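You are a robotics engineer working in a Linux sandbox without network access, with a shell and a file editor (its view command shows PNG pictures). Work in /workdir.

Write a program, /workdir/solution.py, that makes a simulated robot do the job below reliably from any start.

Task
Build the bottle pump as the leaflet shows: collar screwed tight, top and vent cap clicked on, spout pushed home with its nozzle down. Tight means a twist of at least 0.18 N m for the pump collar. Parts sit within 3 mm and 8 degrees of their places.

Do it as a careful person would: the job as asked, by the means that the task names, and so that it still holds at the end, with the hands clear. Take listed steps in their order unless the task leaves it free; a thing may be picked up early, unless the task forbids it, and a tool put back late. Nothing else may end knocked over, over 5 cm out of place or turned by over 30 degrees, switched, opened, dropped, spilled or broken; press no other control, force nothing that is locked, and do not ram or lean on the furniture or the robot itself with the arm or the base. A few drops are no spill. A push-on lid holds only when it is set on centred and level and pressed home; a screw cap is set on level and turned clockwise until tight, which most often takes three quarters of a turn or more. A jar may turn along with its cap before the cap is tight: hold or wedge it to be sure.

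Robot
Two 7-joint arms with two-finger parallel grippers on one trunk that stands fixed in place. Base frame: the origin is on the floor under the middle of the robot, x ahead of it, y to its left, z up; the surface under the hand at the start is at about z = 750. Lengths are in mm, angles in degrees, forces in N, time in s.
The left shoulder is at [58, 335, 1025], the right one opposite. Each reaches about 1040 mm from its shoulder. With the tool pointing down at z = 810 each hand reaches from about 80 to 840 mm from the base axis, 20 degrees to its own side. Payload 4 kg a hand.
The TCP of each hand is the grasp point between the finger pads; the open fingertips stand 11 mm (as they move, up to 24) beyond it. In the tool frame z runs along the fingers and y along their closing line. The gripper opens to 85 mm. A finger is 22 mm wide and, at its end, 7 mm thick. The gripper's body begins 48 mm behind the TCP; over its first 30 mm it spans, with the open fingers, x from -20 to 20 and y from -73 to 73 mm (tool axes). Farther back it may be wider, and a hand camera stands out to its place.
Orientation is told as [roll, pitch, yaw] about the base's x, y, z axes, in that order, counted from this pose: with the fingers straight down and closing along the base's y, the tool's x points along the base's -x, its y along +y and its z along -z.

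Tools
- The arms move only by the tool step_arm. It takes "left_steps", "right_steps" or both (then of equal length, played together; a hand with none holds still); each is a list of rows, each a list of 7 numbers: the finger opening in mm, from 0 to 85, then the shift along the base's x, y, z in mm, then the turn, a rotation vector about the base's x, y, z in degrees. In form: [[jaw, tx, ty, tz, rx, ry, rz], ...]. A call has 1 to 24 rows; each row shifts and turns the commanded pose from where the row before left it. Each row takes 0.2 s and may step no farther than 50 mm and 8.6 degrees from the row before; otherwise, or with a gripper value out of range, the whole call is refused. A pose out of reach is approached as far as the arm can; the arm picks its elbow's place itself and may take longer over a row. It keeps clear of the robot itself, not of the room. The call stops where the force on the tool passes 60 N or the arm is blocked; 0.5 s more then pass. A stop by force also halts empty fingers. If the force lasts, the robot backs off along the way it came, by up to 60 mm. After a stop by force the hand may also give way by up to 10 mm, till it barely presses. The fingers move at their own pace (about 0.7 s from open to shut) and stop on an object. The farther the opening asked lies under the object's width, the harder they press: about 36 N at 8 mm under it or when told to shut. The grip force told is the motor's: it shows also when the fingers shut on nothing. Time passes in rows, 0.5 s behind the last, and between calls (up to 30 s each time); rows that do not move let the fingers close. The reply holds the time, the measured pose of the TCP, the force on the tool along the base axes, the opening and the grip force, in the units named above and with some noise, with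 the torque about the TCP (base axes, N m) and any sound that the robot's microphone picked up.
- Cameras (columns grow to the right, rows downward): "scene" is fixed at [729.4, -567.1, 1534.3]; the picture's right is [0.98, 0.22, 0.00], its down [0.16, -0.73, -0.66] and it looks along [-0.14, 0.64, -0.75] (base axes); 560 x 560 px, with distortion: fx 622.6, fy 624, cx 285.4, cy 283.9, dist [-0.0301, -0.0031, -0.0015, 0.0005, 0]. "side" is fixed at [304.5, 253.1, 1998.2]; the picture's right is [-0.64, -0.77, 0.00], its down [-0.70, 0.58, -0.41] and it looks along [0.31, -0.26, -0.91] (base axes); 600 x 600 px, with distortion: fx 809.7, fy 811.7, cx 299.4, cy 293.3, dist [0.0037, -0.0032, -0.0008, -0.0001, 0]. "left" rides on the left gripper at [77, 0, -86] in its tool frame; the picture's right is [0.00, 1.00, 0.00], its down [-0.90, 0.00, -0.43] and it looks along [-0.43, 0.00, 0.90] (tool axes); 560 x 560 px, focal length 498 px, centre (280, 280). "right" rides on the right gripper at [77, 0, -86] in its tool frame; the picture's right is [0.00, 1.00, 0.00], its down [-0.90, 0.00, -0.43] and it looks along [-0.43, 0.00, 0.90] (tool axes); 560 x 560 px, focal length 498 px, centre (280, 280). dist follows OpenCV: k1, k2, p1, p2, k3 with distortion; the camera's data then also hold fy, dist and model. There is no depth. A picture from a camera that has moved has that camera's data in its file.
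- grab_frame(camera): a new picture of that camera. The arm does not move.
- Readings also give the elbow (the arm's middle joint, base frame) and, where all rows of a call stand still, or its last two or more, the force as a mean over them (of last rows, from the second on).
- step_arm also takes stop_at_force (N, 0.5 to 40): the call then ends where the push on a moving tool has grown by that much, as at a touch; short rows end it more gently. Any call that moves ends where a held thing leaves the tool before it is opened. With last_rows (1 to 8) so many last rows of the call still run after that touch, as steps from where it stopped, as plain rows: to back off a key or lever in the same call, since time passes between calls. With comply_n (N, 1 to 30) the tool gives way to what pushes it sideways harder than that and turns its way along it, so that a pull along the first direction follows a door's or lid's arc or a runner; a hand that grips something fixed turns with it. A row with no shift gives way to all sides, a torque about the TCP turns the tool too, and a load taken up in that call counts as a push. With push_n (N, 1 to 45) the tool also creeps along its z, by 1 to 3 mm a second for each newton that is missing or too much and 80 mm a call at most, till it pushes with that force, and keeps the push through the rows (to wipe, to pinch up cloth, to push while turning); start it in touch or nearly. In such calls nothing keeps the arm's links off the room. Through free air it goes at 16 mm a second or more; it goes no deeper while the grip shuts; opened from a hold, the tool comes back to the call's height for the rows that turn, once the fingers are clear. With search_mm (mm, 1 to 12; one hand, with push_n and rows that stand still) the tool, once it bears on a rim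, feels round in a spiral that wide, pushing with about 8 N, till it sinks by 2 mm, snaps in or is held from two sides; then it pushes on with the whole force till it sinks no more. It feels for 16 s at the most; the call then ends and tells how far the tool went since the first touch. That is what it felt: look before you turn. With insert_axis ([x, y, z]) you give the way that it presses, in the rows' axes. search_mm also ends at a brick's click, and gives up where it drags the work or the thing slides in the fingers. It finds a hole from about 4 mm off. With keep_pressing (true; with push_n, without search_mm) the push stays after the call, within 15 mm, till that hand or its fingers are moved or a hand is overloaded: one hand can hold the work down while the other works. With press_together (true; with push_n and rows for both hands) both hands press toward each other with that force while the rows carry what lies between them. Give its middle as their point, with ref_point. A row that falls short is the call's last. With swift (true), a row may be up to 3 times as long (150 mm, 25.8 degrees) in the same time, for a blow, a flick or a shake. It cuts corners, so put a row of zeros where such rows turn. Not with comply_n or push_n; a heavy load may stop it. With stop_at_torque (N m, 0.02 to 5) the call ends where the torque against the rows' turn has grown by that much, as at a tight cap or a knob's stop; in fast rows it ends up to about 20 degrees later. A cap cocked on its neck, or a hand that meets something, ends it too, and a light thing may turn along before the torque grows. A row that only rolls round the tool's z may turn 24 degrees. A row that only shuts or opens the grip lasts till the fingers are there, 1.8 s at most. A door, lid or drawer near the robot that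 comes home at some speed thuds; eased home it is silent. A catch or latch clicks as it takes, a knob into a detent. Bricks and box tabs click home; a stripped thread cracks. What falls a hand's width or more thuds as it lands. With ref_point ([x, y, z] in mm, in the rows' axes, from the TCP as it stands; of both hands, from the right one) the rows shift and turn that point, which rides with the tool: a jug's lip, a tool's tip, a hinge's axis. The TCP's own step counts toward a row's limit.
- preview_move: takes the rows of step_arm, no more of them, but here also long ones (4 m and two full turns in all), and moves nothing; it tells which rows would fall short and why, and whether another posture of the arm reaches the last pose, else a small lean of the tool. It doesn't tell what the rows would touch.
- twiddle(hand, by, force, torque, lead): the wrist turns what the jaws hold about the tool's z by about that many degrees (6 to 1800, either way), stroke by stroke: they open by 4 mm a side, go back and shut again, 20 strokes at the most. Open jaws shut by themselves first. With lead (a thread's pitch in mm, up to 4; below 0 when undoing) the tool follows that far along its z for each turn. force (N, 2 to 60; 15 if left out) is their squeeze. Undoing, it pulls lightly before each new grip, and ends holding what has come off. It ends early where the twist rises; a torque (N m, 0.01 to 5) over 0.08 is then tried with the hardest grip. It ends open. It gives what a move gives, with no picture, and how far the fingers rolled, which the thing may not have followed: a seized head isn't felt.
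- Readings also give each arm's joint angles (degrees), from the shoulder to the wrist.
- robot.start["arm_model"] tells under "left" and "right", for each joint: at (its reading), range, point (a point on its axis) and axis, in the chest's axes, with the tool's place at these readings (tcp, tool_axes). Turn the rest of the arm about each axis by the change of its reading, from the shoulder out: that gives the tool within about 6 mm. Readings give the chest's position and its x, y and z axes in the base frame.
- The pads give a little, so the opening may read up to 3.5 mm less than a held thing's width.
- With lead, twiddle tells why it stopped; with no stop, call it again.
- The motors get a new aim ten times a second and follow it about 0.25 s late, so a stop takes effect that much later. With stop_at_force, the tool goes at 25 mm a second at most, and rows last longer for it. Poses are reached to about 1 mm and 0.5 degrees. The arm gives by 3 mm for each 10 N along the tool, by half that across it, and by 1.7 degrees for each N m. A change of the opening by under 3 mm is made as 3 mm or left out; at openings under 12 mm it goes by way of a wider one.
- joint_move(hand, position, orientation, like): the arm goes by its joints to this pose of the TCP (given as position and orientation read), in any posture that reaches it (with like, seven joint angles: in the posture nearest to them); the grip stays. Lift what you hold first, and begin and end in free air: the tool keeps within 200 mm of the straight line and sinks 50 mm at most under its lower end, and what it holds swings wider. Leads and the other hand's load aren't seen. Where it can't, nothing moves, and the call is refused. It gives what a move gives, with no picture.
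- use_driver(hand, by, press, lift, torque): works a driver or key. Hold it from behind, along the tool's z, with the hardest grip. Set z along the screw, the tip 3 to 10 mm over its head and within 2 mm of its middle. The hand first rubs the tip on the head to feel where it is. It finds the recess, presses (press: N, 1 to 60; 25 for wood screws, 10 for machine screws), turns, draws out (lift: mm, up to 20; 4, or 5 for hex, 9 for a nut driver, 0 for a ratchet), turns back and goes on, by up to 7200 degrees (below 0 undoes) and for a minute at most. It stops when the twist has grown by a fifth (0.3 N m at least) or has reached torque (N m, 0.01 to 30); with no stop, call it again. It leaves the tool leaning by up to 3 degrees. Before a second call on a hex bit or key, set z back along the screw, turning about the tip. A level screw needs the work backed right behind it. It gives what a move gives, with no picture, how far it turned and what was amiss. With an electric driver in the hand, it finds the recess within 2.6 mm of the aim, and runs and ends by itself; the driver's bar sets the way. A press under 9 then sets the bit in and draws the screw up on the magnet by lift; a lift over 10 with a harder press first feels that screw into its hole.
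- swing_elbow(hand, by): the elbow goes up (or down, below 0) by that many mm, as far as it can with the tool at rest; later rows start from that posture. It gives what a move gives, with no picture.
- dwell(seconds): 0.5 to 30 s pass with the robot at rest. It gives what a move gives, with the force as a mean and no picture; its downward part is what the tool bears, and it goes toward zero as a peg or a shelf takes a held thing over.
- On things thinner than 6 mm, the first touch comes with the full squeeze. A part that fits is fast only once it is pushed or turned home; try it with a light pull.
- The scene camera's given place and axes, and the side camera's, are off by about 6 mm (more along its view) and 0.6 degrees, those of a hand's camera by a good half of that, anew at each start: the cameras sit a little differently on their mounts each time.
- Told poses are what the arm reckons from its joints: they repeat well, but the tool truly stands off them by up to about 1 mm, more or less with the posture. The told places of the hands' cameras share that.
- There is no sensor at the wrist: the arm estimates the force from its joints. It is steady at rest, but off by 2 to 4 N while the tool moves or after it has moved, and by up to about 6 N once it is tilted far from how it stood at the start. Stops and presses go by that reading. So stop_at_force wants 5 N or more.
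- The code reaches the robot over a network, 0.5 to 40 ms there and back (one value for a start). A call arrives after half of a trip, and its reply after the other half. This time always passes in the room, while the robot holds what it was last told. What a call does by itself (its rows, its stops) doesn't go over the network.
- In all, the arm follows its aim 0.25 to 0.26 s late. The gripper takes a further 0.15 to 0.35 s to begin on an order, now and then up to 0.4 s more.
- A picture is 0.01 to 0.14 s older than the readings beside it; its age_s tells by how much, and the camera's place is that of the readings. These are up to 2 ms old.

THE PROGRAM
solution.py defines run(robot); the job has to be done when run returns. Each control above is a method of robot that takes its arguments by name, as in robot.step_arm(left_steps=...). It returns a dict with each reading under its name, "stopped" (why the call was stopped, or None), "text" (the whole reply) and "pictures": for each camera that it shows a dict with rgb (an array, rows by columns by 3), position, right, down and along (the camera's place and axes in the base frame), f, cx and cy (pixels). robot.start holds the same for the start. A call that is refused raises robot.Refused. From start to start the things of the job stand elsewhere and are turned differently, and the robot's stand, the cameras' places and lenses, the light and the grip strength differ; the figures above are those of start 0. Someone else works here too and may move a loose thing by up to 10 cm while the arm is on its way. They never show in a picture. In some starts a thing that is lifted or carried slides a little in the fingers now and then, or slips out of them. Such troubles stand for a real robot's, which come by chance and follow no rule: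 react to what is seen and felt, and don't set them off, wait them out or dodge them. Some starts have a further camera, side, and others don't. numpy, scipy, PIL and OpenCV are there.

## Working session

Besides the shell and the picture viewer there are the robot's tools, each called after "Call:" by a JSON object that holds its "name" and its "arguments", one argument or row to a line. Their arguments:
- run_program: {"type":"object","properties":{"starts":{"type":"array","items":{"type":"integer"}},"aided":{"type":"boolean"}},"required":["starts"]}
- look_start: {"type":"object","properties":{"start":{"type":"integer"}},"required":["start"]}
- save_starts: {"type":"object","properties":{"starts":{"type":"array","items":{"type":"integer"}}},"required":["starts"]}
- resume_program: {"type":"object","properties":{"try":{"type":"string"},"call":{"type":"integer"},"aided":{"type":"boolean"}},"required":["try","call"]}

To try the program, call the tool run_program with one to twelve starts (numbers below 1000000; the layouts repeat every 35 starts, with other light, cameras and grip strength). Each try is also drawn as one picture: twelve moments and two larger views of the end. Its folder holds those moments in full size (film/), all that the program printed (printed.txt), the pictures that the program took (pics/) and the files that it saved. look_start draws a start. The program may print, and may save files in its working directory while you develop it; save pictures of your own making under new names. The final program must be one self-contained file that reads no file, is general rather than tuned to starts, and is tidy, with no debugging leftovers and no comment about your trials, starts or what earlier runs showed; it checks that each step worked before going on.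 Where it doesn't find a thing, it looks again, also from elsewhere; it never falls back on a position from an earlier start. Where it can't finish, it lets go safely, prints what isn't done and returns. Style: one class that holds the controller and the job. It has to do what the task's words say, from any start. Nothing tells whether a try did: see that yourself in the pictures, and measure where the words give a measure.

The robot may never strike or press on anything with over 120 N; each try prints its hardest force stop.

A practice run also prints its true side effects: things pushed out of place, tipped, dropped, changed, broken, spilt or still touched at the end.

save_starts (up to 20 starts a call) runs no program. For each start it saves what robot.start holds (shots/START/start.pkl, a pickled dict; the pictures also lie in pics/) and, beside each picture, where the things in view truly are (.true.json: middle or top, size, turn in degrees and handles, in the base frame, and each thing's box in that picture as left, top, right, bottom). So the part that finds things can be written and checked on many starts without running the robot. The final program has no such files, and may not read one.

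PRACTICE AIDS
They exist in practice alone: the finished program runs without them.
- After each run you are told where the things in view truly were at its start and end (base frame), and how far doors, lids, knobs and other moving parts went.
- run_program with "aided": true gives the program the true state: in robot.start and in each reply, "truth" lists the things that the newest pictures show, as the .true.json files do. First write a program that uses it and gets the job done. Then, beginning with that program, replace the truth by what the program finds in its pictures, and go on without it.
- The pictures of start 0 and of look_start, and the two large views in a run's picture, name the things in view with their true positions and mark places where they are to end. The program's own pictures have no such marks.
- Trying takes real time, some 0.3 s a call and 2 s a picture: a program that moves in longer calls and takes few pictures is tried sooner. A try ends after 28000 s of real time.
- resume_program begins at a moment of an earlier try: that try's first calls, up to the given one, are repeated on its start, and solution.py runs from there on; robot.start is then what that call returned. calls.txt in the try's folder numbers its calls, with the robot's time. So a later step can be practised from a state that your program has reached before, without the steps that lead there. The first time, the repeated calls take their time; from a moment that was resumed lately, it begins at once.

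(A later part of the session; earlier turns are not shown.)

Call:
{"name": "run_program", "arguments": {
  "starts": [154,152,155,142,126,124,123,144,148,157,158,159],
  "aided": true
}}

```text
start 154: the program ran to its end; ended at 1255 s after 845 calls; force stops 0; side effects: none; picture: runs/059_start154/film.png
truly, at the start (base frame, mm): pump body middle [562.0, 203.0, 801.0], turned 29.0 degrees; pump valve middle [601.0, 315.0, 771.0], turned 1.0 degrees; pump spring middle [651.0, 299.0, 775.0], turned 149.0 degrees; spring cap middle [760.0, 244.0, 761.0], turned -44.0 degrees; pump bellows middle [672.0, 52.0, 784.0], turned 77.0 degrees; pump spout middle [774.0, 123.0, 759.0], turned -106.0 degrees; vent cap middle [578.0, 369.0, 764.0], turned 134.0 degrees; pump collar middle [682.0, -32.0, 764.0], turned -91.0 degrees; pump top middle [553.0, 89.0, 767.0], turned -88.0 degrees; pump kit tray middle [626.0, 174.0, 773.0], turned -91.0 degrees
truly, at the end (base frame, mm): pump body middle [279.0, 40.0, 796.0], turned 139.0 degrees; pump valve middle [277.0, 41.0, 844.0], turned 16.0 degrees; pump spring middle [278.0, 42.0, 848.0], turned 42.0 degrees; spring cap middle [279.0, 42.0, 870.0], turned -26.0 degrees; pump bellows middle [278.0, 41.0, 863.0], turned 114.0 degrees; pump spout middle [217.0, 93.0, 794.0], turned 139.0 degrees; vent cap middle [311.0, 12.0, 817.0], turned 126.0 degrees; pump collar middle [277.0, 41.0, 840.0], turned -35.0 degrees; pump top middle [278.0, 41.0, 896.0], turned -47.0 degrees; pump kit tray middle [500.0, 234.0, 773.0], turned -105.0 degrees
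[112 p19 160s] TROUBLE the vent cap has left the fingers
Trying again because the vent cap has left the fingers.
[297 p42 396s] TROUBLE the spring has left the fingers
Trying again because the spring has left the fingers.
[382 p53 513s] TROUBLE the spring cap has left the fingers
Trying again because the spring cap has left the fingers.
The collar bears a twist of 0.60 N m.
[677 p78 1004s] TROUBLE the fingers missed the spout
Trying again because the fingers missed the spout.
[703 p82 1036s] TROUBLE the fingers missed the spout
Trying again because the fingers missed the spout.
[734 p87 1074s] TROUBLE the pump is not where it stood
Trying again because the pump is not where it stood.
[774 p92 1158s] TROUBLE the left hand did not get to [210. 102. 851.] (out of reach)
Trying again because the left hand did not get to [210. 102. 851.] (out of reach).
The pump is built.
calls 845 pics 97 real 1677 cpu 437

start 152: the program ran to its end; ended at 927 s after 637 calls; force stops 0; side effects: none; picture: runs/059_start152/film.png
truly, at the start (base frame, mm): pump body middle [579.0, 130.0, 801.0], turned 82.0 degrees; pump valve middle [554.0, 230.0, 771.0], turned -13.0 degrees; pump spring middle [695.0, 145.0, 775.0], turned 74.0 degrees; spring cap middle [692.0, 228.0, 763.0], turned -154.0 degrees; pump bellows middle [662.0, 37.0, 784.0], turned -161.0 degrees; pump spout middle [787.0, 133.0, 759.0], turned -110.0 degrees; vent cap middle [535.0, 30.0, 764.0], turned 165.0 degrees; pump collar middle [677.0, -49.0, 764.0], turned -95.0 degrees; pump top middle [582.0, 20.0, 767.0], turned -97.0 degrees
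truly, at the end (base frame, mm): pump body middle [411.0, -3.0, 796.0], turned 81.0 degrees; pump valve middle [411.0, -2.0, 844.0], turned -51.0 degrees; pump spring middle [411.0, -2.0, 848.0], turned 27.0 degrees; spring cap middle [411.0, -3.0, 870.0], turned 151.0 degrees; pump bellows middle [411.0, -2.0, 863.0], turned 178.0 degrees; pump spout middle [424.0, 77.0, 794.0], turned 81.0 degrees; vent cap middle [404.0, -45.0, 817.0], turned -84.0 degrees; pump collar middle [411.0, -2.0, 840.0], turned -94.0 degrees; pump top middle [411.0, -2.0, 896.0], turned -110.0 degrees; pump kit tray middle [637.0, 161.0, 773.0], turned -95.0 degrees
[280 p38 355s] TROUBLE the spring cap has left the fingers
Trying again because the spring cap has left the fingers.
The collar bears a twist of 0.43 N m.
The pump is built.
calls 637 pics 70 real 1382 cpu 252

start 155: the program ran to its end; ended at 860 s after 640 calls; force stops 0; side effects: none; picture: runs/059_start155/film.png
truly, at the start (base frame, mm): pump body middle [567.0, 152.0, 801.0], turned -93.0 degrees; pump valve middle [624.0, 419.0, 771.0], turned 156.0 degrees; pump spring middle [655.0, 303.0, 775.0], turned -157.0 degrees; spring cap middle [640.0, 365.0, 763.0], turned 175.0 degrees; pump bellows middle [657.0, 77.0, 784.0], turned 124.0 degrees; pump spout middle [809.0, 302.0, 759.0], turned -113.0 degrees; vent cap middle [566.0, 342.0, 764.0], turned 83.0 degrees; pump collar middle [706.0, 188.0, 764.0], turned -26.0 degrees; pump top middle [595.0, -34.0, 767.0], turned -60.0 degrees; pump kit tray middle [640.0, 190.0, 773.0], turned -90.0 degrees
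truly, at the end (base frame, mm): pump body middle [430.0, 0.0, 796.0], turned 81.0 degrees; pump valve middle [430.0, 2.0, 844.0], turned 103.0 degrees; pump spring middle [431.0, 2.0, 848.0], turned 158.0 degrees; spring cap middle [431.0, 2.0, 870.0], turned 117.0 degrees; pump bellows middle [430.0, 1.0, 863.0], turned 107.0 degrees; pump spout middle [442.0, 80.0, 794.0], turned 82.0 degrees; vent cap middle [424.0, -42.0, 817.0], turned 166.0 degrees; pump collar middle [430.0, 2.0, 840.0], turned -65.0 degrees; pump top middle [430.0, 1.0, 896.0], turned -48.0 degrees; pump kit tray middle [640.0, 190.0, 773.0], turned -90.0 degrees
[56 p9 81s] TROUBLE the body does not stand as it was set down
Trying again because the body does not stand as it was set down.
[78 p11 103s] TROUBLE the body has left the fingers
Trying again because the body has left the fingers.
The collar bears a twist of 0.56 N m.
The pump is built.
calls 640 pics 70 real 1209 cpu 158

start 142: the program ran to its end; ended at 784 s after 569 calls; force stops 0; side effects: none; picture: runs/059_start142/film.png
truly, at the start (base frame, mm): pump body middle [581.0, -53.0, 801.0], turned 49.0 degrees; pump valve middle [594.0, 113.0, 771.0], turned -25.0 degrees; pump spring middle [726.0, 16.0, 775.0], turned -93.0 degrees; spring cap middle [690.0, 230.0, 763.0], turned 156.0 degrees; pump bellows middle [669.0, 155.0, 784.0], turned -62.0 degrees; pump spout middle [791.0, 235.0, 760.0], turned -117.0 degrees; vent cap middle [506.0, 49.0, 759.0], turned -20.0 degrees; pump collar middle [697.0, -213.0, 764.0], turned -163.0 degrees; pump top middle [565.0, -173.0, 767.0], turned -47.0 degrees; pump kit tray middle [662.0, 10.0, 773.0], turned -92.0 degrees
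truly, at the end (base frame, mm): pump body middle [435.0, -2.0, 796.0], turned 83.0 degrees; pump valve middle [435.0, 0.0, 844.0], turned -45.0 degrees; pump spring middle [434.0, 0.0, 848.0], turned -105.0 degrees; spring cap middle [434.0, -1.0, 870.0], turned 82.0 degrees; pump bellows middle [435.0, 0.0, 863.0], turned -90.0 degrees; pump spout middle [445.0, 79.0, 794.0], turned 83.0 degrees; vent cap middle [430.0, -44.0, 817.0], turned 92.0 degrees; pump collar middle [435.0, 0.0, 840.0], turned 166.0 degrees; pump top middle [435.0, 0.0, 896.0], turned -74.0 degrees
The collar bears a twist of 0.37 N m.
The pump is built.
calls 569 pics 62 real 1105 cpu 142

start 126: the program ran to its end; ended at 1097 s after 703 calls; force stops 0; side effects: none; picture: runs/059_start126/film.png
truly, at the start (base frame, mm): pump body middle [526.0, 164.0, 801.0], turned 4.0 degrees; pump valve middle [623.0, 385.0, 766.0], turned 30.0 degrees; pump spring middle [647.0, 228.0, 775.0], turned -134.0 degrees; spring cap middle [645.0, 170.0, 763.0], turned -104.0 degrees; pump bellows middle [666.0, 109.0, 784.0], turned -75.0 degrees; pump spout middle [739.0, 118.0, 759.0], turned 98.0 degrees; vent cap middle [482.0, 257.0, 764.0], turned -18.0 degrees; pump collar middle [614.0, -30.0, 764.0], turned 92.0 degrees; pump top middle [502.0, 49.0, 767.0], turned -96.0 degrees; pump kit tray middle [588.0, 110.0, 773.0], turned -90.0 degrees
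truly, at the end (base frame, mm): pump body middle [377.0, -1.0, 796.0], turned 80.0 degrees; pump valve middle [377.0, 0.0, 844.0], turned -21.0 degrees; pump spring middle [376.0, 1.0, 848.0], turned 119.0 degrees; spring cap middle [375.0, 1.0, 870.0], turned -132.0 degrees; pump bellows middle [377.0, 1.0, 863.0], turned -115.0 degrees; pump spout middle [391.0, 79.0, 794.0], turned 80.0 degrees; vent cap middle [369.0, -43.0, 817.0], turned 82.0 degrees; pump collar middle [377.0, 0.0, 840.0], turned 61.0 degrees; pump top middle [377.0, 1.0, 896.0], turned -114.0 degrees; pump kit tray middle [588.0, 110.0, 773.0], turned -90.0 degrees
The collar bears a twist of 0.43 N m.
[506 p58 732s] TROUBLE the spout has left the fingers
Trying again because the spout has left the fingers.
[530 p62 789s] TROUBLE the fingers missed the spout
Trying again because the fingers missed the spout.
[553 p66 844s] TROUBLE the fingers missed the spout
Trying again because the fingers missed the spout.
[581 p70 908s] TROUBLE the fingers missed the spout
Trying again because the fingers missed the spout.
The pump is built.
calls 703 pics 83 real 2764 cpu 1496

start 124: the program ran to its end; ended at 1595 s after 961 calls; force stops 0; side effects: none; picture: runs/059_start124/film.png
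truly, at the start (base frame, mm): pump body middle [555.0, 127.0, 801.0], turned 13.0 degrees; pump valve middle [521.0, 432.0, 766.0], turned -143.0 degrees; pump spring middle [682.0, -33.0, 775.0], turned -90.0 degrees; spring cap middle [639.0, 205.0, 763.0], turned 131.0 degrees; pump bellows middle [577.0, 37.0, 784.0], turned -8.0 degrees; pump spout middle [715.0, 360.0, 761.0], turned -65.0 degrees; vent cap middle [623.0, 391.0, 764.0], turned -118.0 degrees; pump collar middle [681.0, 138.0, 764.0], turned 178.0 degrees; pump top middle [531.0, -44.0, 767.0], turned -92.0 degrees; pump kit tray middle [597.0, 154.0, 773.0], turned -92.0 degrees; pump leaflet middle [868.0, 160.0, 883.0], turned -90.0 degrees
truly, at the end (base frame, mm): pump body middle [350.0, 378.0, 796.0], turned 133.0 degrees; pump valve middle [348.0, 379.0, 844.0], turned -157.0 degrees; pump spring middle [348.0, 379.0, 848.0], turned -28.0 degrees; spring cap middle [347.0, 379.0, 870.0], turned 130.0 degrees; pump bellows middle [348.0, 379.0, 863.0], turned 24.0 degrees; pump spout middle [715.0, 360.0, 761.0], turned -65.0 degrees; vent cap middle [379.0, 347.0, 817.0], turned -63.0 degrees; pump collar middle [349.0, 379.0, 849.0], turned -168.0 degrees; pump top middle [531.0, -44.0, 767.0], turned -92.0 degrees; pump kit tray middle [597.0, 154.0, 773.0], turned -92.0 degrees
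[369 p51 468s] TROUBLE the pump is not where it stood
Trying again because the pump is not where it stood.
[430 p65 577s] TROUBLE the body is nowhere to be seen
Trying again because the body is nowhere to be seen.
[494 p79 701s] TROUBLE the body is nowhere to be seen
Trying again because the body is nowhere to be seen.
[561 p93 824s] TROUBLE the body is nowhere to be seen
Trying again because the body is nowhere to be seen.
[625 p107 943s] TROUBLE the body is nowhere to be seen
Trying again because the body is nowhere to be seen.
[689 p121 1062s] TROUBLE the body is nowhere to be seen
Trying again because the body is nowhere to be seen.
[756 p135 1187s] TROUBLE the body is nowhere to be seen
Trying again because the body is nowhere to be seen.
[820 p149 1313s] TROUBLE the body is nowhere to be seen
Trying again because the body is nowhere to be seen.
[884 p163 1436s] TROUBLE the body is nowhere to be seen
Trying again because the body is nowhere to be seen.
[951 p177 1566s] TROUBLE the body is nowhere to be seen
Stopped because the body is nowhere to be seen. Not done: put the collar on; screw the collar tight; click the top on; push the spout home, nozzle down.
calls 961 pics 177 real 2547 cpu 494

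start 123: the program ran to its end; ended at 849 s after 616 calls; force stops 0; side effects: none; picture: runs/059_start123/film.png
truly, at the start (base frame, mm): pump body middle [560.0, 25.0, 801.0], turned 80.0 degrees; pump valve middle [646.0, 300.0, 771.0], turned 179.0 degrees; pump spring middle [623.0, 177.0, 775.0], turned -126.0 degrees; spring cap middle [606.0, 273.0, 763.0], turned -88.0 degrees; pump bellows middle [708.0, -44.0, 784.0], turned 117.0 degrees; pump spout middle [694.0, 239.0, 761.0], turned -8.0 degrees; vent cap middle [459.0, 281.0, 759.0], turned 176.0 degrees; pump collar middle [635.0, -147.0, 764.0], turned 48.0 degrees; pump top middle [532.0, -132.0, 767.0], turned -166.0 degrees; pump kit tray middle [617.0, 69.0, 773.0], turned -88.0 degrees
truly, at the end (base frame, mm): pump body middle [410.0, -1.0, 796.0], turned 83.0 degrees; pump valve middle [409.0, 0.0, 844.0], turned 135.0 degrees; pump spring middle [409.0, 0.0, 848.0], turned -57.0 degrees; spring cap middle [409.0, 0.0, 870.0], turned -152.0 degrees; pump bellows middle [409.0, 0.0, 863.0], turned 100.0 degrees; pump spout middle [419.0, 80.0, 794.0], turned 83.0 degrees; vent cap middle [405.0, -43.0, 817.0], turned -81.0 degrees; pump collar middle [410.0, 1.0, 840.0], turned 31.0 degrees; pump top middle [409.0, 0.0, 896.0], turned 146.0 degrees
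[221 p32 274s] TROUBLE the spring has left the fingers
Trying again because the spring has left the fingers.
The collar bears a twist of 0.49 N m.
The pump is built.
calls 616 pics 68 real 1236 cpu 175

start 144: the program ran to its end; ended at 806 s after 575 calls; force stops 0; side effects: none; picture: runs/059_start144/film.png
truly, at the start (base frame, mm): pump body middle [632.0, 34.0, 801.0], turned -5.0 degrees; pump valve middle [643.0, 333.0, 766.0], turned 9.0 degrees; pump spring middle [690.0, 177.0, 775.0], turned -112.0 degrees; spring cap middle [764.0, 103.0, 763.0], turned -115.0 degrees; pump bellows middle [775.0, -19.0, 784.0], turned 49.0 degrees; pump spout middle [789.0, 275.0, 770.0], turned -98.0 degrees; vent cap middle [646.0, 268.0, 764.0], turned 21.0 degrees; pump collar middle [751.0, -112.0, 764.0], turned 34.0 degrees; pump top middle [636.0, -101.0, 767.0], turned -55.0 degrees; pump kit tray middle [696.0, 28.0, 773.0], turned -81.0 degrees
truly, at the end (base frame, mm): pump body middle [432.0, -1.0, 796.0], turned 84.0 degrees; pump valve middle [432.0, 0.0, 844.0], turned -31.0 degrees; pump spring middle [433.0, 0.0, 848.0], turned -145.0 degrees; spring cap middle [433.0, 0.0, 870.0], turned -141.0 degrees; pump bellows middle [432.0, 0.0, 863.0], turned 33.0 degrees; pump spout middle [440.0, 80.0, 794.0], turned 84.0 degrees; vent cap middle [428.0, -43.0, 817.0], turned -173.0 degrees; pump collar middle [432.0, 0.0, 840.0], turned 46.0 degrees; pump top middle [432.0, 0.0, 896.0], turned -61.0 degrees
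The collar bears a twist of 0.57 N m.
The pump is built.
calls 575 pics 62 real 1136 cpu 151

start 148: the program ran to its end; ended at 774 s after 564 calls; force stops 0; side effects: none; picture: runs/059_start148/film.png
truly, at the start (base frame, mm): pump body middle [622.0, 118.0, 801.0], turned -71.0 degrees; pump valve middle [659.0, 298.0, 771.0], turned 169.0 degrees; pump spring middle [709.0, 383.0, 775.0], turned -150.0 degrees; spring cap middle [792.0, 194.0, 764.0], turned 137.0 degrees; pump bellows middle [726.0, 178.0, 784.0], turned 110.0 degrees; pump spout middle [809.0, 287.0, 761.0], turned -64.0 degrees; vent cap middle [660.0, 248.0, 764.0], turned 177.0 degrees; pump collar middle [770.0, -47.0, 764.0], turned 127.0 degrees; pump top middle [650.0, -40.0, 767.0], turned -94.0 degrees; pump kit tray middle [688.0, 160.0, 773.0], turned -90.0 degrees
truly, at the end (base frame, mm): pump body middle [430.0, -2.0, 796.0], turned 82.0 degrees; pump valve middle [431.0, 0.0, 844.0], turned 121.0 degrees; pump spring middle [431.0, 0.0, 848.0], turned 166.0 degrees; spring cap middle [431.0, -1.0, 870.0], turned 120.0 degrees; pump bellows middle [431.0, 0.0, 863.0], turned 75.0 degrees; pump spout middle [441.0, 79.0, 794.0], turned 82.0 degrees; vent cap middle [425.0, -44.0, 817.0], turned -91.0 degrees; pump collar middle [431.0, 0.0, 840.0], turned 120.0 degrees; pump top middle [431.0, 0.0, 896.0], turned -103.0 degrees
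The collar bears a twist of 0.44 N m.
The pump is built.
calls 564 pics 61 real 1068 cpu 129

start 157: the program ran to its end; ended at 780 s after 547 calls; force stops 0; side effects: none; picture: runs/059_start157/film.png
truly, at the start (base frame, mm): pump body middle [571.0, 75.0, 801.0], turned 105.0 degrees; pump valve middle [574.0, 276.0, 771.0], turned -134.0 degrees; pump spring middle [619.0, 313.0, 775.0], turned 6.0 degrees; spring cap middle [709.0, 29.0, 763.0], turned -116.0 degrees; pump bellows middle [783.0, 346.0, 781.0], turned -12.0 degrees; pump spout middle [708.0, 320.0, 781.0], turned -90.0 degrees; vent cap middle [534.0, 197.0, 764.0], turned 96.0 degrees; pump collar middle [722.0, 126.0, 764.0], turned -13.0 degrees; pump top middle [605.0, -53.0, 767.0], turned 50.0 degrees; pump kit tray middle [638.0, 160.0, 773.0], turned -90.0 degrees
truly, at the end (base frame, mm): pump body middle [434.0, -3.0, 796.0], turned 83.0 degrees; pump valve middle [434.0, -1.0, 844.0], turned 178.0 degrees; pump spring middle [434.0, -2.0, 848.0], turned -41.0 degrees; spring cap middle [435.0, -2.0, 870.0], turned -146.0 degrees; pump bellows middle [435.0, -1.0, 863.0], turned -60.0 degrees; pump spout middle [444.0, 78.0, 794.0], turned 83.0 degrees; vent cap middle [429.0, -45.0, 817.0], turned -176.0 degrees; pump collar middle [434.0, -1.0, 840.0], turned -53.0 degrees; pump top middle [435.0, -1.0, 896.0], turned 32.0 degrees; pump kit tray middle [638.0, 160.0, 773.0], turned -90.0 degrees
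The collar bears a twist of 0.64 N m.
The pump is built.
calls 547 pics 60 real 1135 cpu 139

start 158: the program ran to its end; ended at 796 s after 569 calls; force stops 0; side effects: none; picture: runs/059_start158/film.png
truly, at the start (base frame, mm): pump body middle [560.0, 26.0, 801.0], turned 80.0 degrees; pump valve middle [646.0, 300.0, 771.0], turned 180.0 degrees; pump spring middle [623.0, 177.0, 775.0], turned -126.0 degrees; spring cap middle [605.0, 274.0, 763.0], turned -88.0 degrees; pump bellows middle [708.0, -44.0, 784.0], turned 117.0 degrees; pump spout middle [694.0, 239.0, 761.0], turned -8.0 degrees; vent cap middle [459.0, 282.0, 759.0], turned 176.0 degrees; pump collar middle [635.0, -147.0, 764.0], turned 48.0 degrees; pump top middle [533.0, -132.0, 767.0], turned -166.0 degrees; pump kit tray middle [617.0, 69.0, 773.0], turned -88.0 degrees
truly, at the end (base frame, mm): pump body middle [412.0, 2.0, 796.0], turned 84.0 degrees; pump valve middle [412.0, 3.0, 844.0], turned 135.0 degrees; pump spring middle [413.0, 2.0, 848.0], turned -158.0 degrees; spring cap middle [413.0, 2.0, 870.0], turned -136.0 degrees; pump bellows middle [412.0, 3.0, 863.0], turned 98.0 degrees; pump spout middle [420.0, 82.0, 794.0], turned 84.0 degrees; vent cap middle [407.0, -41.0, 817.0], turned -88.0 degrees; pump collar middle [412.0, 3.0, 840.0], turned 20.0 degrees; pump top middle [412.0, 3.0, 896.0], turned 161.0 degrees
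The collar bears a twist of 0.79 N m.
The pump is built.
calls 569 pics 61 real 1117 cpu 159

start 159: the program ran to its end; ended at 917 s after 654 calls; force stops 0; side effects: none; picture: runs/059_start159/film.png
truly, at the start (base frame, mm): pump body middle [555.0, 127.0, 801.0], turned 13.0 degrees; pump valve middle [521.0, 432.0, 766.0], turned -143.0 degrees; pump spring middle [682.0, -33.0, 775.0], turned -90.0 degrees; spring cap middle [639.0, 205.0, 763.0], turned 131.0 degrees; pump bellows middle [577.0, 37.0, 784.0], turned -8.0 degrees; pump spout middle [715.0, 360.0, 761.0], turned -65.0 degrees; vent cap middle [623.0, 391.0, 764.0], turned -118.0 degrees; pump collar middle [681.0, 138.0, 764.0], turned 178.0 degrees; pump top middle [531.0, -44.0, 767.0], turned -92.0 degrees; pump kit tray middle [597.0, 154.0, 773.0], turned -92.0 degrees
truly, at the end (base frame, mm): pump body middle [370.0, -2.0, 796.0], turned 85.0 degrees; pump valve middle [370.0, -1.0, 844.0], turned 166.0 degrees; pump spring middle [370.0, -2.0, 848.0], turned -74.0 degrees; spring cap middle [370.0, -1.0, 870.0], turned 96.0 degrees; pump bellows middle [369.0, -1.0, 863.0], turned -25.0 degrees; pump spout middle [377.0, 79.0, 794.0], turned 85.0 degrees; vent cap middle [366.0, -45.0, 817.0], turned -122.0 degrees; pump collar middle [370.0, -1.0, 840.0], turned 132.0 degrees; pump top middle [369.0, -1.0, 896.0], turned -97.0 degrees; pump kit tray middle [597.0, 154.0, 773.0], turned -92.0 degrees
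[199 p28 264s] TROUBLE the valve has left the fingers
Trying again because the valve has left the fingers.
The collar bears a twist of 0.44 N m.
[567 p62 796s] TROUBLE the spout has left the fingers
Trying again because the spout has left the fingers.
The pump is built.
calls 654 pics 72 real 1288 cpu 180
```

```bash
cd /workdir; ./lg 059 124 'STEP.*bellows' 'nowhere' | head -70; echo ======; ./lg 059 154 'STEP.*spout' | head -120
```

```text
[303 p43 389s] STEP put the bellows on
[304 p43 389s] choose left cost 0.0 gap 5.5 yaw 150 tilt 1
[308 p44 393s] inspect bellows 0.30 err [1.7 0.1 1.7] tilt 0/0
[312 p45 395s] inspect bellows 0.24 err [2.1 0.1 1.5] tilt 0/0
[312 p45 395s] flat bellows 0.62 0.57 beyond -104 err [1.5 0.5 0. ] tilt 0/0
[312 p45 395s] both bellows err [1.5 0.5 0. ] tilt 0/0
[313 p45 395s] choose left cost 0.0 gap 5.5 yaw 150 tilt 0
[318 p45 403s] grip bellows 41.60 43.30 short -0.2
[320 p45 404s] choose left cost 0.0 gap 6.0 yaw 135 tilt 0
[325 p46 411s] load bellows 0.55 [-0.5 -1.2 -0.1] err [1.6 0. 0. ] tilt 1/0
[325 p46 411s] pump body 0.70 err [1.3 0. 0.2] tilt 0/0
[328 p46 419s] down bellows gap -0.0 [1.4 1.2 3.2] ([834.0, 892.0], -24.0)
[329 p46 420s] eased bellows 1.90 [1.6 0.8 2.1] ([750.0, 842.0], 85.0)
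[335 p47 424s] pump body 0.66 err [1. 0.6 0.2] tilt 0/0
[335 p47 424s] seat bellows 0.58 0.30 [0.5 -0. 1.2] 0 err [1.4 -0.5 1.4] tilt 0/0
[335 p47 424s] STEP put the collar on
[336 p47 424s] choose left cost 0.8 gap 4.3 yaw 180 tilt 1
[340 p48 430s] inspect collar 0.35 err [0.9 -0. 0.2] tilt 1/0
[344 p49 433s] inspect collar 0.25 err [0.9 -0.1 0.3] tilt 0/0
[344 p49 433s] flat collar 0.56 0.55 beyond -36 err [0.8 -0.1 0. ] tilt 0/0
[344 p49 433s] both collar err [0.8 -0.1 0. ] tilt 0/0
[345 p49 433s] choose left cost 1.2 gap 4.0 yaw 165 tilt 0
[349 p49 441s] grip collar 57.30 42.80 short -0.4
[351 p49 442s] choose left cost 0.0 gap 4.3 yaw 132 tilt 0
[356 p50 450s] load collar 0.54 [-0.4 -0.5 -2.7] err [1.4 -0.1 0.1] tilt 1/1
[356 p50 450s] pump body 0.57 err [0.8 0.4 0.2] tilt 0/0
[363 p50 462s] down collar gap -6.3 [1.7 1.4 6.6] ([840.0, 858.0], 144.0)
[365 p50 464s] MOVED pump body [-1. 0. 62.] to [370. -1. 858.] tilt 0 yaw 85.00 85.00
[367 p50 467s] MOVED pump body [-39. 45. 23.] to [331. 44. 881.] tilt 1 yaw 85.00 85.00
[369 p51 468s] load collar 0.49 [0.5 -0.1 -6.1] err [1. -1. -0.] tilt 1/1
[369 p51 468s] pump body 0.08 err [41.9 -52.9 -84.8] tilt 0/1
[369 p51 468s] TROUBLE the pump is not where it stood
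[371 p51 472s] MOVED pump body [39. 22. 86.] to [370. 66. 967.] tilt 26 yaw 85.00 40.00
[375 p52 475s] MOVED pump body [0. -119. 0.] to [370. -54. 967.] tilt 26 yaw 40.00 40.00
[377 p53 476s] search body 0.03 err [-26.8 78.7 -183.3] tilt 93/26
[379 p53 492s] MOVED pump body [164. 294. 29.] to [534. 240. 996.] tilt 26 yaw 40.00 40.00
[380 p53 496s] MOVED pump body [121. 220. 21.] to [655. 460. 1017.] tilt 25 yaw 40.00 39.00
[384 p54 500s] MOVED pump body [24. -214. 0.] to [679. 246. 1017.] tilt 26 yaw 39.00 40.00
[388 p55 505s] MOVED pump body [-1. -219. 0.] to [678. 27. 1017.] tilt 26 yaw 40.00 40.00
[390 p56 506s] search body 0.05 err [-48.7 -77. -235.3] tilt 94/26
[392 p56 519s] MOVED pump body [-187. 293. 0.] to [491. 320. 1017.] tilt 26 yaw 40.00 40.00
[393 p56 522s] MOVED pump body [-93. 147. 0.] to [398. 467. 1017.] tilt 26 yaw 40.00 40.00
[397 p57 526s] MOVED pump body [-1. -220. 1.] to [397. 246. 1018.] tilt 26 yaw 40.00 40.00
[401 p58 531s] MOVED pump body [1. -221. 1.] to [399. 26. 1018.] tilt 26 yaw 40.00 40.00
[403 p59 532s] search body 0.03 err [-48.2 -79.3 -231.8] tilt 92/26
[405 p59 545s] MOVED pump body [-39. 281. -60.] to [360. 307. 957.] tilt 5 yaw 40.00 115.00
[406 p59 547s] MOVED pump body [-10. 71. -15.] to [350. 378. 942.] tilt 0 yaw 115.00 133.00
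[418 p62 558s] search body 0.01 err [492.5 -449.2 -144.7] tilt 7/0
[430 p65 577s] search body 0.01 err [141.1 -414.3 -144.8] tilt 7/0
[430 p65 577s] TROUBLE the body is nowhere to be seen
======
[636 p74 896s] STEP push the spout home, nozzle down
[637 p74 896s] choose left cost 19.9 gap 2.1 yaw -106 tilt 19
[641 p75 931s] inspect spout 0.47 err [0.1 -2.1 -0.9] tilt 94/95
[645 p76 934s] inspect spout 0.41 err [0.1 0.4 0.7] tilt 93/95
[645 p76 934s] both spout err [-0.1 -0.7 0. ] tilt 94/95
[646 p76 934s] choose left cost 15.9 gap 1.6 yaw -106 tilt 8
[653 p76 970s] grip spout 12.00 15.00 short 0.1
[655 p76 971s] choose left cost 12.1 gap 2.9 yaw 90 tilt 8
[657 p76 978s] MOVED pump kit tray [-24. 6. 0.] to [602. 180. 773.] tilt 0 yaw -91.00 -94.00
[658 p76 983s] MOVED pump body [-133. 44. 0.] to [280. 42. 796.] tilt 0 yaw 84.00 138.00
[658 p76 983s] MOVED pump kit tray [-106. 55. 0.] to [496. 235. 773.] tilt 0 yaw -94.00 -106.00
[660 p76 986s] laid spout 8.10 ([750.0, 793.0], 89.0)
[663 p76 988s] choose left cost 3.7 gap 4.8 yaw -90 tilt 0
[667 p77 996s] inspect spout 0.49 err [0.1 -1.6 -0.1] tilt 62/61
[671 p78 998s] inspect spout 0.44 err [0.4 -1.3 0.2] tilt 61/61
[671 p78 998s] both spout err [0.2 -1.7 -0.4] tilt 61/61
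[672 p78 998s] choose left cost 1.5 gap 4.8 yaw -90 tilt 6
[675 p78 1002s] grip spout 23.20 0.10 short 7.3
[677 p78 1004s] TROUBLE the fingers missed the spout
[686 p80 1014s] search spout 0.57 err [0.4 -1.7 -1. ] tilt 61/61
[690 p81 1019s] inspect spout 0.51 err [0.4 -1.4 -0.4] tilt 61/61
[694 p82 1023s] inspect spout 0.46 err [0.5 -1.4 -0.2] tilt 60/61
[694 p82 1023s] both spout err [0.5 -1.4 -0.2] tilt 60/61
[695 p82 1023s] choose left cost 3.2 gap 5.1 yaw -90 tilt 5
[701 p82 1034s] grip spout 22.80 0.10 short 6.9
[703 p82 1036s] TROUBLE the fingers missed the spout
[712 p84 1046s] search spout 0.56 err [0.7 -1.9 -1.3] tilt 61/61
[716 p85 1051s] inspect spout 0.50 err [0.7 -1.3 -1. ] tilt 62/61
[720 p86 1055s] inspect spout 0.44 err [0.7 -1.4 0. ] tilt 61/61
[720 p86 1055s] both spout err [0.7 -1.4 0. ] tilt 61/61
[721 p86 1055s] choose left cost 5.0 gap 4.7 yaw -90 tilt 15
[728 p86 1068s] MOVED pump spout [-5. -1. 6.] to [364. 227. 767.] tilt 81 yaw 90.00 90.00
[728 p86 1068s] grip spout 12.00 17.50 short 1.3
[730 p86 1068s] choose left cost 5.4 gap 29.6 yaw -96 tilt 20
[734 p87 1074s] load spout 0.46 [-2.4 -0.3 -4.4] err [1.4 -1.9 -0.3] tilt 61/81
[734 p87 1074s] pump body 0.12 err [134.1 -44.5 0.2] tilt 0/0
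[734 p87 1074s] TROUBLE the pump is not where it stood
[749 p89 1099s] search body 0.35 err [0.5 -1. 0.4] tilt 0/0
[750 p89 1099s] choose left cost 17.3 gap 10.1 yaw -22 tilt 75
[756 p90 1123s] load spout 0.49 [0.4 -0.9 0.4] err [0.7 -0.2 -0.7] tilt 136/155
[756 p90 1123s] pump body 0.51 err [0.2 -2. 0.2] tilt 0/0
[761 p90 1135s] steady 18.00 [-15.1, 83.2, -57.3, 92.0, -1.7, 59.0, 117.1]
[763 p91 1136s] load spout 0.49 [-0.2 0.1 0.1] err [0.9 -0.5 -0.7] tilt 136/155
[763 p91 1136s] pump body 0.51 err [-0.3 -1.3 0.2] tilt 0/0
[769 p92 1150s] load spout 0.52 [1.7 0.5 0.2] err [1.3 -1. -0.8] tilt 136/152
[772 p92 1155s] plug [-15.9 -0.1 0. ] [-3.2 1.6 -0.6]
[774 p92 1158s] TROUBLE the left hand did not get to [210. 102. 851.] (out of reach)
[784 p93 1171s] pump body 0.75 err [-0.2 -0.7 0.2] tilt 0/0
[784 p93 1171s] spout spout 0.76 [-15.9 -0.2 -0.3] roll 135.3 err [0.1 -0.6 0.9] tilt 135/135
[789 p93 1183s] steady 18.00 [-15.0, 84.4, -58.5, 91.3, 0.2, 59.8, 115.7]
[792 p94 1185s] pump body 0.76 err [-0.5 -1.1 0.2] tilt 0/0
[792 p94 1185s] spout spout 0.77 [-15.9 0.4 -0.2] roll 134.8 err [0.3 -1.2 1. ] tilt 135/135
[803 p95 1198s] pump body 0.75 err [-0.6 0.1 0.2] tilt 0/0
[803 p95 1198s] spout spout 0.73 [-17.5 -0.3 0.5] roll 62.1 err [0.2 -1.6 -0.3] tilt 62/60
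[814 p96 1211s] pump body 0.76 err [-0.7 -0.3 0.2] tilt 0/0
[814 p96 1211s] spout spout 0.76 [-17.3 0.4 0.9] roll 0.4 err [-0.6 -0.4 1. ] tilt 3/3
[820 p96 1218s] bear 15 0.00
[821 p96 1219s] bear 15 3.01
[822 p96 1220s] bear 15 5.06
[823 p96 1222s] bear 15 5.55
[824 p96 1223s] bear 15 8.28
[825 p96 1224s] bear 15 11.80
[826 p96 1226s] bear 15 13.06
[827 p96 1227s] bear 15 13.41
[828 p96 1228s] bear 15 13.63
[828 p96 1228s] bear 4 13.63
[829 p96 1230s] bear 4 13.07
[830 p96 1231s] bear 4 9.03
[831 p96 1232s] bear 4 6.92
[832 p96 1234s] bear 4 4.60
[837 p97 1237s] pump body 0.82 err [0.4 -0.7 0.2] tilt 0/0
[837 p97 1237s] spout spout 0.74 [-25.5 -0.1 0.2] roll 0.2 err [0.6 -0.6 2. ] tilt 0/2
```

View /workdir/runs/059_start154/film.png

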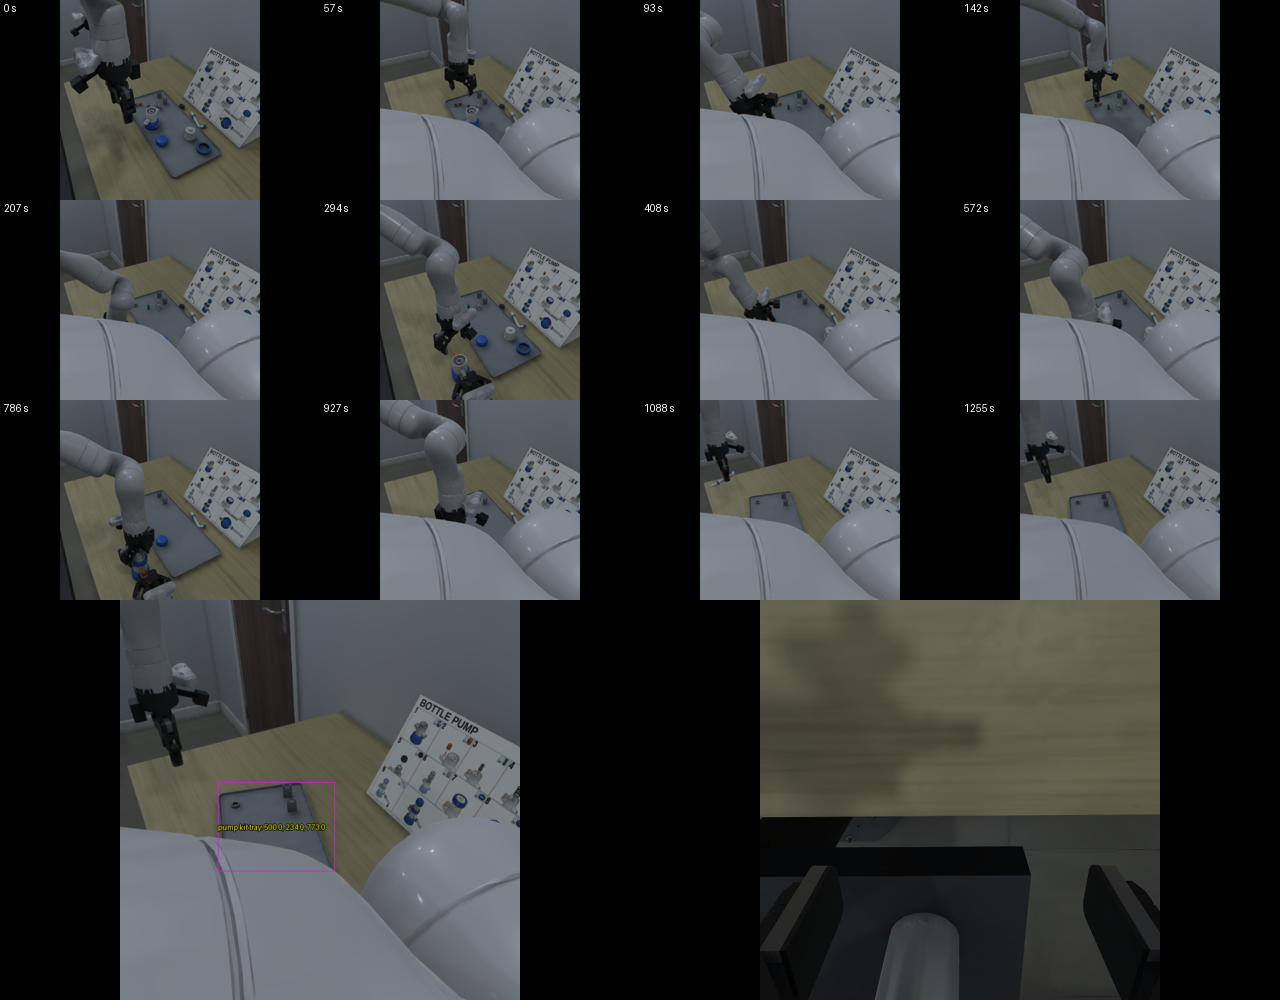

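```bash
cd /workdir && echo "gaps:"; for n in valve spring 'spring cap' bellows collar top 'vent cap'; do echo -n "$n: "; cat runs/0{4,5}*_start*/log.txt | grep -E "down $n gap" | sed -E 's/.* gap (-?[0-9.]+).*/\1/' | python3 -c "
import sys,numpy as np
g=np.array([float(x) for x in sys.stdin]); print(len(g),np.percentile(g,[0,2,10,50,90,98,100]).round(1))"; done; grep -E "down .* gap -([3-9]|[1-9][0-9])\." runs/0{3,4,5}*_start*/log.txt | grep -v snap | cut -c1-170; echo; grep -l "MOVED pump kit tray" runs/0{3,4,5}*_start*/log.txt; echo; sed -n '/^\[646 /,/^\[663 /p' runs/059_start154/log.txt | cut -c1-220; grep -n -i 'tray' runs/059_start154/log.txt | head -3
```

```text
gaps:
valve: 105 [-1.2 -1.  -0.7 -0.3  2.   7.4  7.6]
spring: 98 [-6.7 -2.1 -0.7 -0.2  0.1  8.1 28.7]
spring cap: 102 [-0.4 -0.3 -0.1  0.3  2.7  4.3  5.8]
bellows: 109 [-5.8 -0.9 -0.2  0.1  6.3  7.7  7.8]
collar: 93 [-6.3 -0.7 -0.5 -0.2  0.1  0.4  1.2]
top: 93 [-9.7 -8.9 -7.5 -0.9  0.1  0.4 14.3]
vent cap: 95 [-7.6 -3.5 -1.7 -0.6 -0.   0.1  3.2]
runs/038_start13/log.txt:[367 p44 489s] down valve gap -3.0  [-1.8  0.1  1.4] ([828.0, 861.0], -180.0)
runs/038_start15/log.txt:[555 p64 661s] down valve gap -3.6  [1.8 1.3 2. ] ([828.0, 861.0], -29.0)
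runs/039_start11/log.txt:[252 p34 328s] down spring gap -4.0  [ 0.3  0.8 -0.1] ([827.0, 873.0], -105.0)
runs/044_start37/log.txt:[282 p38 345s] down bellows gap -5.8  [-1.2  0.5  9.6] ([833.0, 895.0], -83.0)
runs/046_start72/log.txt:[271 p37 328s] down bellows gap -3.9  [-0.3  0.5  0.8] ([834.0, 893.0], -85.0)
runs/047_start77/log.txt:[230 p33 277s] down spring gap -3.4  [-2.7 -2.1  1.3] ([828.0, 868.0], 115.0)
runs/059_start124/log.txt:[363 p50 462s] down collar gap -6.3  [1.7 1.4 6.6] ([840.0, 858.0], 144.0)
runs/059_start152/log.txt:[243 p34 312s] down spring gap -6.7  [-1.3  2.2  4.2] ([832.0, 878.0], 34.0)

runs/032_start3/log.txt
runs/059_start154/log.txt

[646 p76 934s] choose left cost 15.9 gap 1.6 yaw -106 tilt 8
[653 p76 970s] grip spout 12.00 15.00 short 0.1
[655 p76 971s] choose left cost 12.1 gap 2.9 yaw 90 tilt 8
[657 p76 978s]    MOVED pump kit tray [-24.   6.   0.] to [602. 180. 773.] tilt 0 yaw -91.00 -94.00
[658 p76 983s]    MOVED pump body [-133.   44.    0.] to [280.  42. 796.] tilt 0 yaw 84.00 138.00
[658 p76 983s]    MOVED pump kit tray [-106.   55.    0.] to [496. 235. 773.] tilt 0 yaw -94.00 -106.00
[659 p76 985s]    stop stopped in row 5 (left hand): the force on the tool changed by as much as was asked; the commanded pose now li
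[660 p76 986s]    stop stopped in row 3 (left hand): the force on the tool changed by as much as was asked; the commanded pose now li
[660 p76 986s] laid spout 8.10 ([750.0, 793.0], 89.0)
[663 p76 988s] choose left cost 3.7 gap 4.8 yaw -90 tilt 0
251:[657 p76 978s]    MOVED pump kit tray [-24.   6.   0.] to [602. 180. 773.] tilt 0 yaw -91.00 -94.00
253:[658 p76 983s]    MOVED pump kit tray [-106.   55.    0.] to [496. 235. 773.] tilt 0 yaw -94.00 -106.00
```

```bash
cd /workdir && ./lg 059 126 'STEP.*spout' | head -70; cat devrun.py
```

```text
[483 p56 691s] STEP push the spout home, nozzle down
[484 p56 691s] choose left cost 5.5 gap 5.6 yaw -82 tilt 8
[488 p57 702s] inspect spout 0.57 err [0.8 -2.9 -0.7] tilt 93/95
[492 p58 705s] inspect spout 0.49 err [0.8 -1.7 1. ] tilt 94/95
[492 p58 705s] both spout err [1. -2.9 -1.1] tilt 92/95
[493 p58 705s] choose left cost 7.4 gap 3.3 yaw -82 tilt 8
[501 p58 723s] grip spout 11.60 16.30 short 0.3
[503 p58 724s] choose left cost 1.5 gap 16.1 yaw -100 tilt 1
[506 p58 732s] stop stopped in row 10 (left hand): the held thing left the tool; the commanded pose is now the measured one
[506 p58 732s] heard thud
[506 p58 732s] TROUBLE the spout has left the fingers
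[515 p60 741s] search spout 0.33 err [0.2 -1.6 -0.5] tilt 131/134
[519 p61 746s] inspect spout 0.36 err [-0.1 -1.5 -1.4] tilt 132/134
[523 p62 752s] inspect spout 0.37 err [-0.2 -1.5 0.6] tilt 133/134
[523 p62 752s] both spout err [-0.2 -1.5 0.6] tilt 133/134
[524 p62 752s] choose left cost 19.2 gap 0.5 yaw 147 tilt 17
[528 p62 787s] grip spout 18.80 0.10 short 9.8
[530 p62 789s] TROUBLE the fingers missed the spout
[538 p64 796s] search spout 0.29 err [0.5 -1.2 1.8] tilt 135/134
[542 p65 801s] inspect spout 0.37 err [-0.3 -1.8 -1.8] tilt 131/134
[546 p66 807s] inspect spout 0.35 err [-0.2 -1.5 0.5] tilt 133/134
[546 p66 807s] both spout err [-0.2 -1.5 0.5] tilt 133/134
[547 p66 807s] choose left cost 21.3 gap 0.9 yaw 147 tilt 11
[551 p66 842s] grip spout 19.20 0.10 short 7.1
[553 p66 844s] TROUBLE the fingers missed the spout
[566 p68 860s] search spout 0.32 err [0.4 -1.4 -1.3] tilt 131/134
[570 p69 865s] inspect spout 0.36 err [0.1 -1.8 -1.3] tilt 132/134
[574 p70 871s] inspect spout 0.36 err [0.1 -1.7 0.5] tilt 133/134
[574 p70 871s] both spout err [0.1 -1.7 0.5] tilt 133/134
[575 p70 871s] choose left cost 21.6 gap 0.9 yaw 147 tilt 19
[579 p70 906s] grip spout 18.80 0.10 short 8.5
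[581 p70 908s] TROUBLE the fingers missed the spout
[589 p72 914s] search spout 0.31 err [0.6 -1.5 -0.3] tilt 132/134
[593 p73 920s] inspect spout 0.38 err [0.2 -1.5 -1.7] tilt 132/134
[597 p74 926s] inspect spout 0.37 err [-0. -1.5 0.8] tilt 133/134
[597 p74 926s] both spout err [-0. -1.5 0.8] tilt 133/134
[598 p74 926s] choose left cost 23.4 gap 2.5 yaw 147 tilt 23
[602 p74 962s] grip spout 12.00 18.80 short -0.2
[605 p74 963s] choose left cost 13.0 gap 2.1 yaw 90 tilt 25
[607 p74 969s] MOVED pump body [4. -2. 0.] to [377. -2. 796.] tilt 0 yaw 81.00 72.00
[609 p74 975s] laid spout -0.80 ([746.0, 787.0], 85.0)
[615 p75 982s] inspect spout 0.55 err [0.5 -0.6 -1.1] tilt 90/95
[619 p76 986s] inspect spout 0.46 err [0.6 -0.6 -0.6] tilt 94/95
[619 p76 986s] both spout err [0.6 -0.6 -0.6] tilt 94/95
[620 p76 986s] choose left cost 4.4 gap 5.6 yaw -94 tilt 3
[628 p76 1000s] grip spout 11.60 15.50 short 0.3
[630 p76 1001s] choose left cost 3.7 gap 16.3 yaw -100 tilt 2
[635 p77 1008s] load spout 0.61 [-0.8 1. 0.9] err [-0.7 -0.8 -0.9] tilt 95/97
[635 p77 1008s] pump body 0.60 err [-0.2 -0.1 0.2] tilt 0/0
[639 p77 1018s] steady 18.10 [-51.3, 104.2, -68.8, 137.4, -36.2, -19.7, 149.3]
[641 p78 1018s] load spout 0.63 [-0. -0. 0.] err [-0.7 -0.8 -0.9] tilt 95/97
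[641 p78 1018s] pump body 0.63 err [-0. 0.2 0.2] tilt 0/0
[645 p79 1025s] load spout 0.61 [0.1 0.1 -0.5] err [-0.3 -1. -0.4] tilt 95/95
[650 p79 1030s] plug [-17.5 0.3 -0.5] [-1.4 2.1 -0.6]
[654 p80 1034s] pump body 0.69 err [-0.6 -0.4 0.2] tilt 0/0
[654 p80 1034s] spout spout 0.69 [-16.5 0. 0.1] roll 89.6 err [0.4 -1.1 0.4] tilt 90/90
[665 p81 1047s] pump body 0.65 err [-0.4 -0.1 0.2] tilt 0/0
[665 p81 1047s] spout spout 0.75 [-15.2 0.3 0.8] roll 31.0 err [0.1 -0.8 -0.6] tilt 31/30
[676 p82 1061s] pump body 0.64 err [-0.9 -0.4 0.2] tilt 0/0
[676 p82 1061s] spout spout 0.72 [-13.9 -0.3 2.2] roll 0.9 err [-0.3 -1.6 -0.5] tilt 7/5
[682 p82 1068s] bear 15 0.00
[683 p82 1069s] bear 15 2.15
[684 p82 1071s] bear 15 5.08
[685 p82 1072s] bear 15 8.88
[686 p82 1073s] bear 15 10.88
[687 p82 1075s] bear 15 12.08
[688 p82 1076s] bear 15 12.21
[689 p82 1077s] bear 15 12.53
[690 p82 1079s] bear 15 13.74
[690 p82 1079s] bear 4 13.74
import pickle,time,sys
np.set_printoptions(suppress=True,linewidth=200)
_S=None; _LOG=[]; DROPS={}
def TN(name): return name if name in('vent cap','spring cap') else 'pump '+name
def note(*a,T=None,truth=None,picture=False):
    s=_S; out=[f'{x:.2f}' if isinstance(x,(float,np.floating)) else str(x) for x in a]
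    if T is not None and TN(a[1]) in s.tr:
        t=s.tr[TN(a[1])]; out.append('err %s tilt %.0f/%d'%((apply(T,middle(a[1]))-t['centre']).round(1),angle(T[:3,2],Z),t['tilt']))
    elif T is not None: out.append('at %s tilt %.0f'%(apply(T,middle(a[1])).round(),angle(T[:3,2],Z)))
    if truth and TN(truth) in s.tr: out.append(str((s.tr[TN(truth)]['foot_top_z'],s.tr[TN(truth)]['yaw'])))
    line=f"[{s.ncall} p{s.npic} {s.state['time_s']:.0f}s] "+' '.join(out)
    open('log.txt','a').write(line+'\n')
    if a[0] in('TROUBLE','HEARD'): print(line[:150])
class Dev(PumpBuilder):
    def __init__(s,robot):
        super().__init__(robot); s.tr={k['name']:k for k in robot.start.get('truth') or []}; s.ncall=0; s.npic=0; s.held=set(); s.drops=None
    def call(s,control,**a):
        r=super().call(control,**a); s.ncall+=1
        if s.load: s.held.add(TN(s.load.name))
        for k in s.state.get('truth') or []:
            o=s.tr.get(k['name']); s.tr[k['name']]=k
            if o and not(s.load and TN(s.load.name)==k['name']) and k['name'] not in map(TN,s.fitted):
                d=np.array(k['centre'])-o['centre']
                if np.linalg.norm(d)>4 and k['name'] not in s.held: note('   MOVED',k['name'],d.round(),'to',np.round(k['centre']),'tilt',k['tilt'],'yaw',o['yaw'],k['yaw'])
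                s.held.discard(k['name'])
        if r: note('   stop',r[:110])
        if s.state.get('heard'): note('   heard',s.state['heard'])
        return r
    def can_play(s,h,steps):
        ok=super().can_play(h,steps); s.ncall+=bool(steps)
        if not ok: note('   no route',h)
        return ok
    def survey(s):
        super().survey()
        if 'leaflet' in s.places and 'pump leaflet' in s.tr: note('leaflet',(apply(s.places['leaflet'],[0,96.5,0])[:2]-s.tr['pump leaflet']['centre'][:2]).round())
        else: note('leaflet','leaflet' in s.places,s.tr.get('pump leaflet',{}).get('centre'))
    def look(s,hand):
        v=super().look(hand); s.npic+=1
        p=dict(s.state['pictures'][hand]); p['rgb']=cv2.imencode('.png',p['rgb'])[1]
        pickle.dump(dict(p=p,hand=hand,l={k:x for k,x in s.state.items() if k!='pictures'},tr=s.tr,mount=s.mount,places=s.places,fitted=s.fitted,load=s.load and vars(s.load)),open(f'p{s.npic:03d}.pkl','wb'))
        return v
def run(robot):
    global _S
    _S=Dev(robot); t=time.time(); _S.build(); print('calls',_S.ncall,'pics',_S.npic,'real %.0f cpu %.0f'%(time.time()-t,time.process_time()))
```

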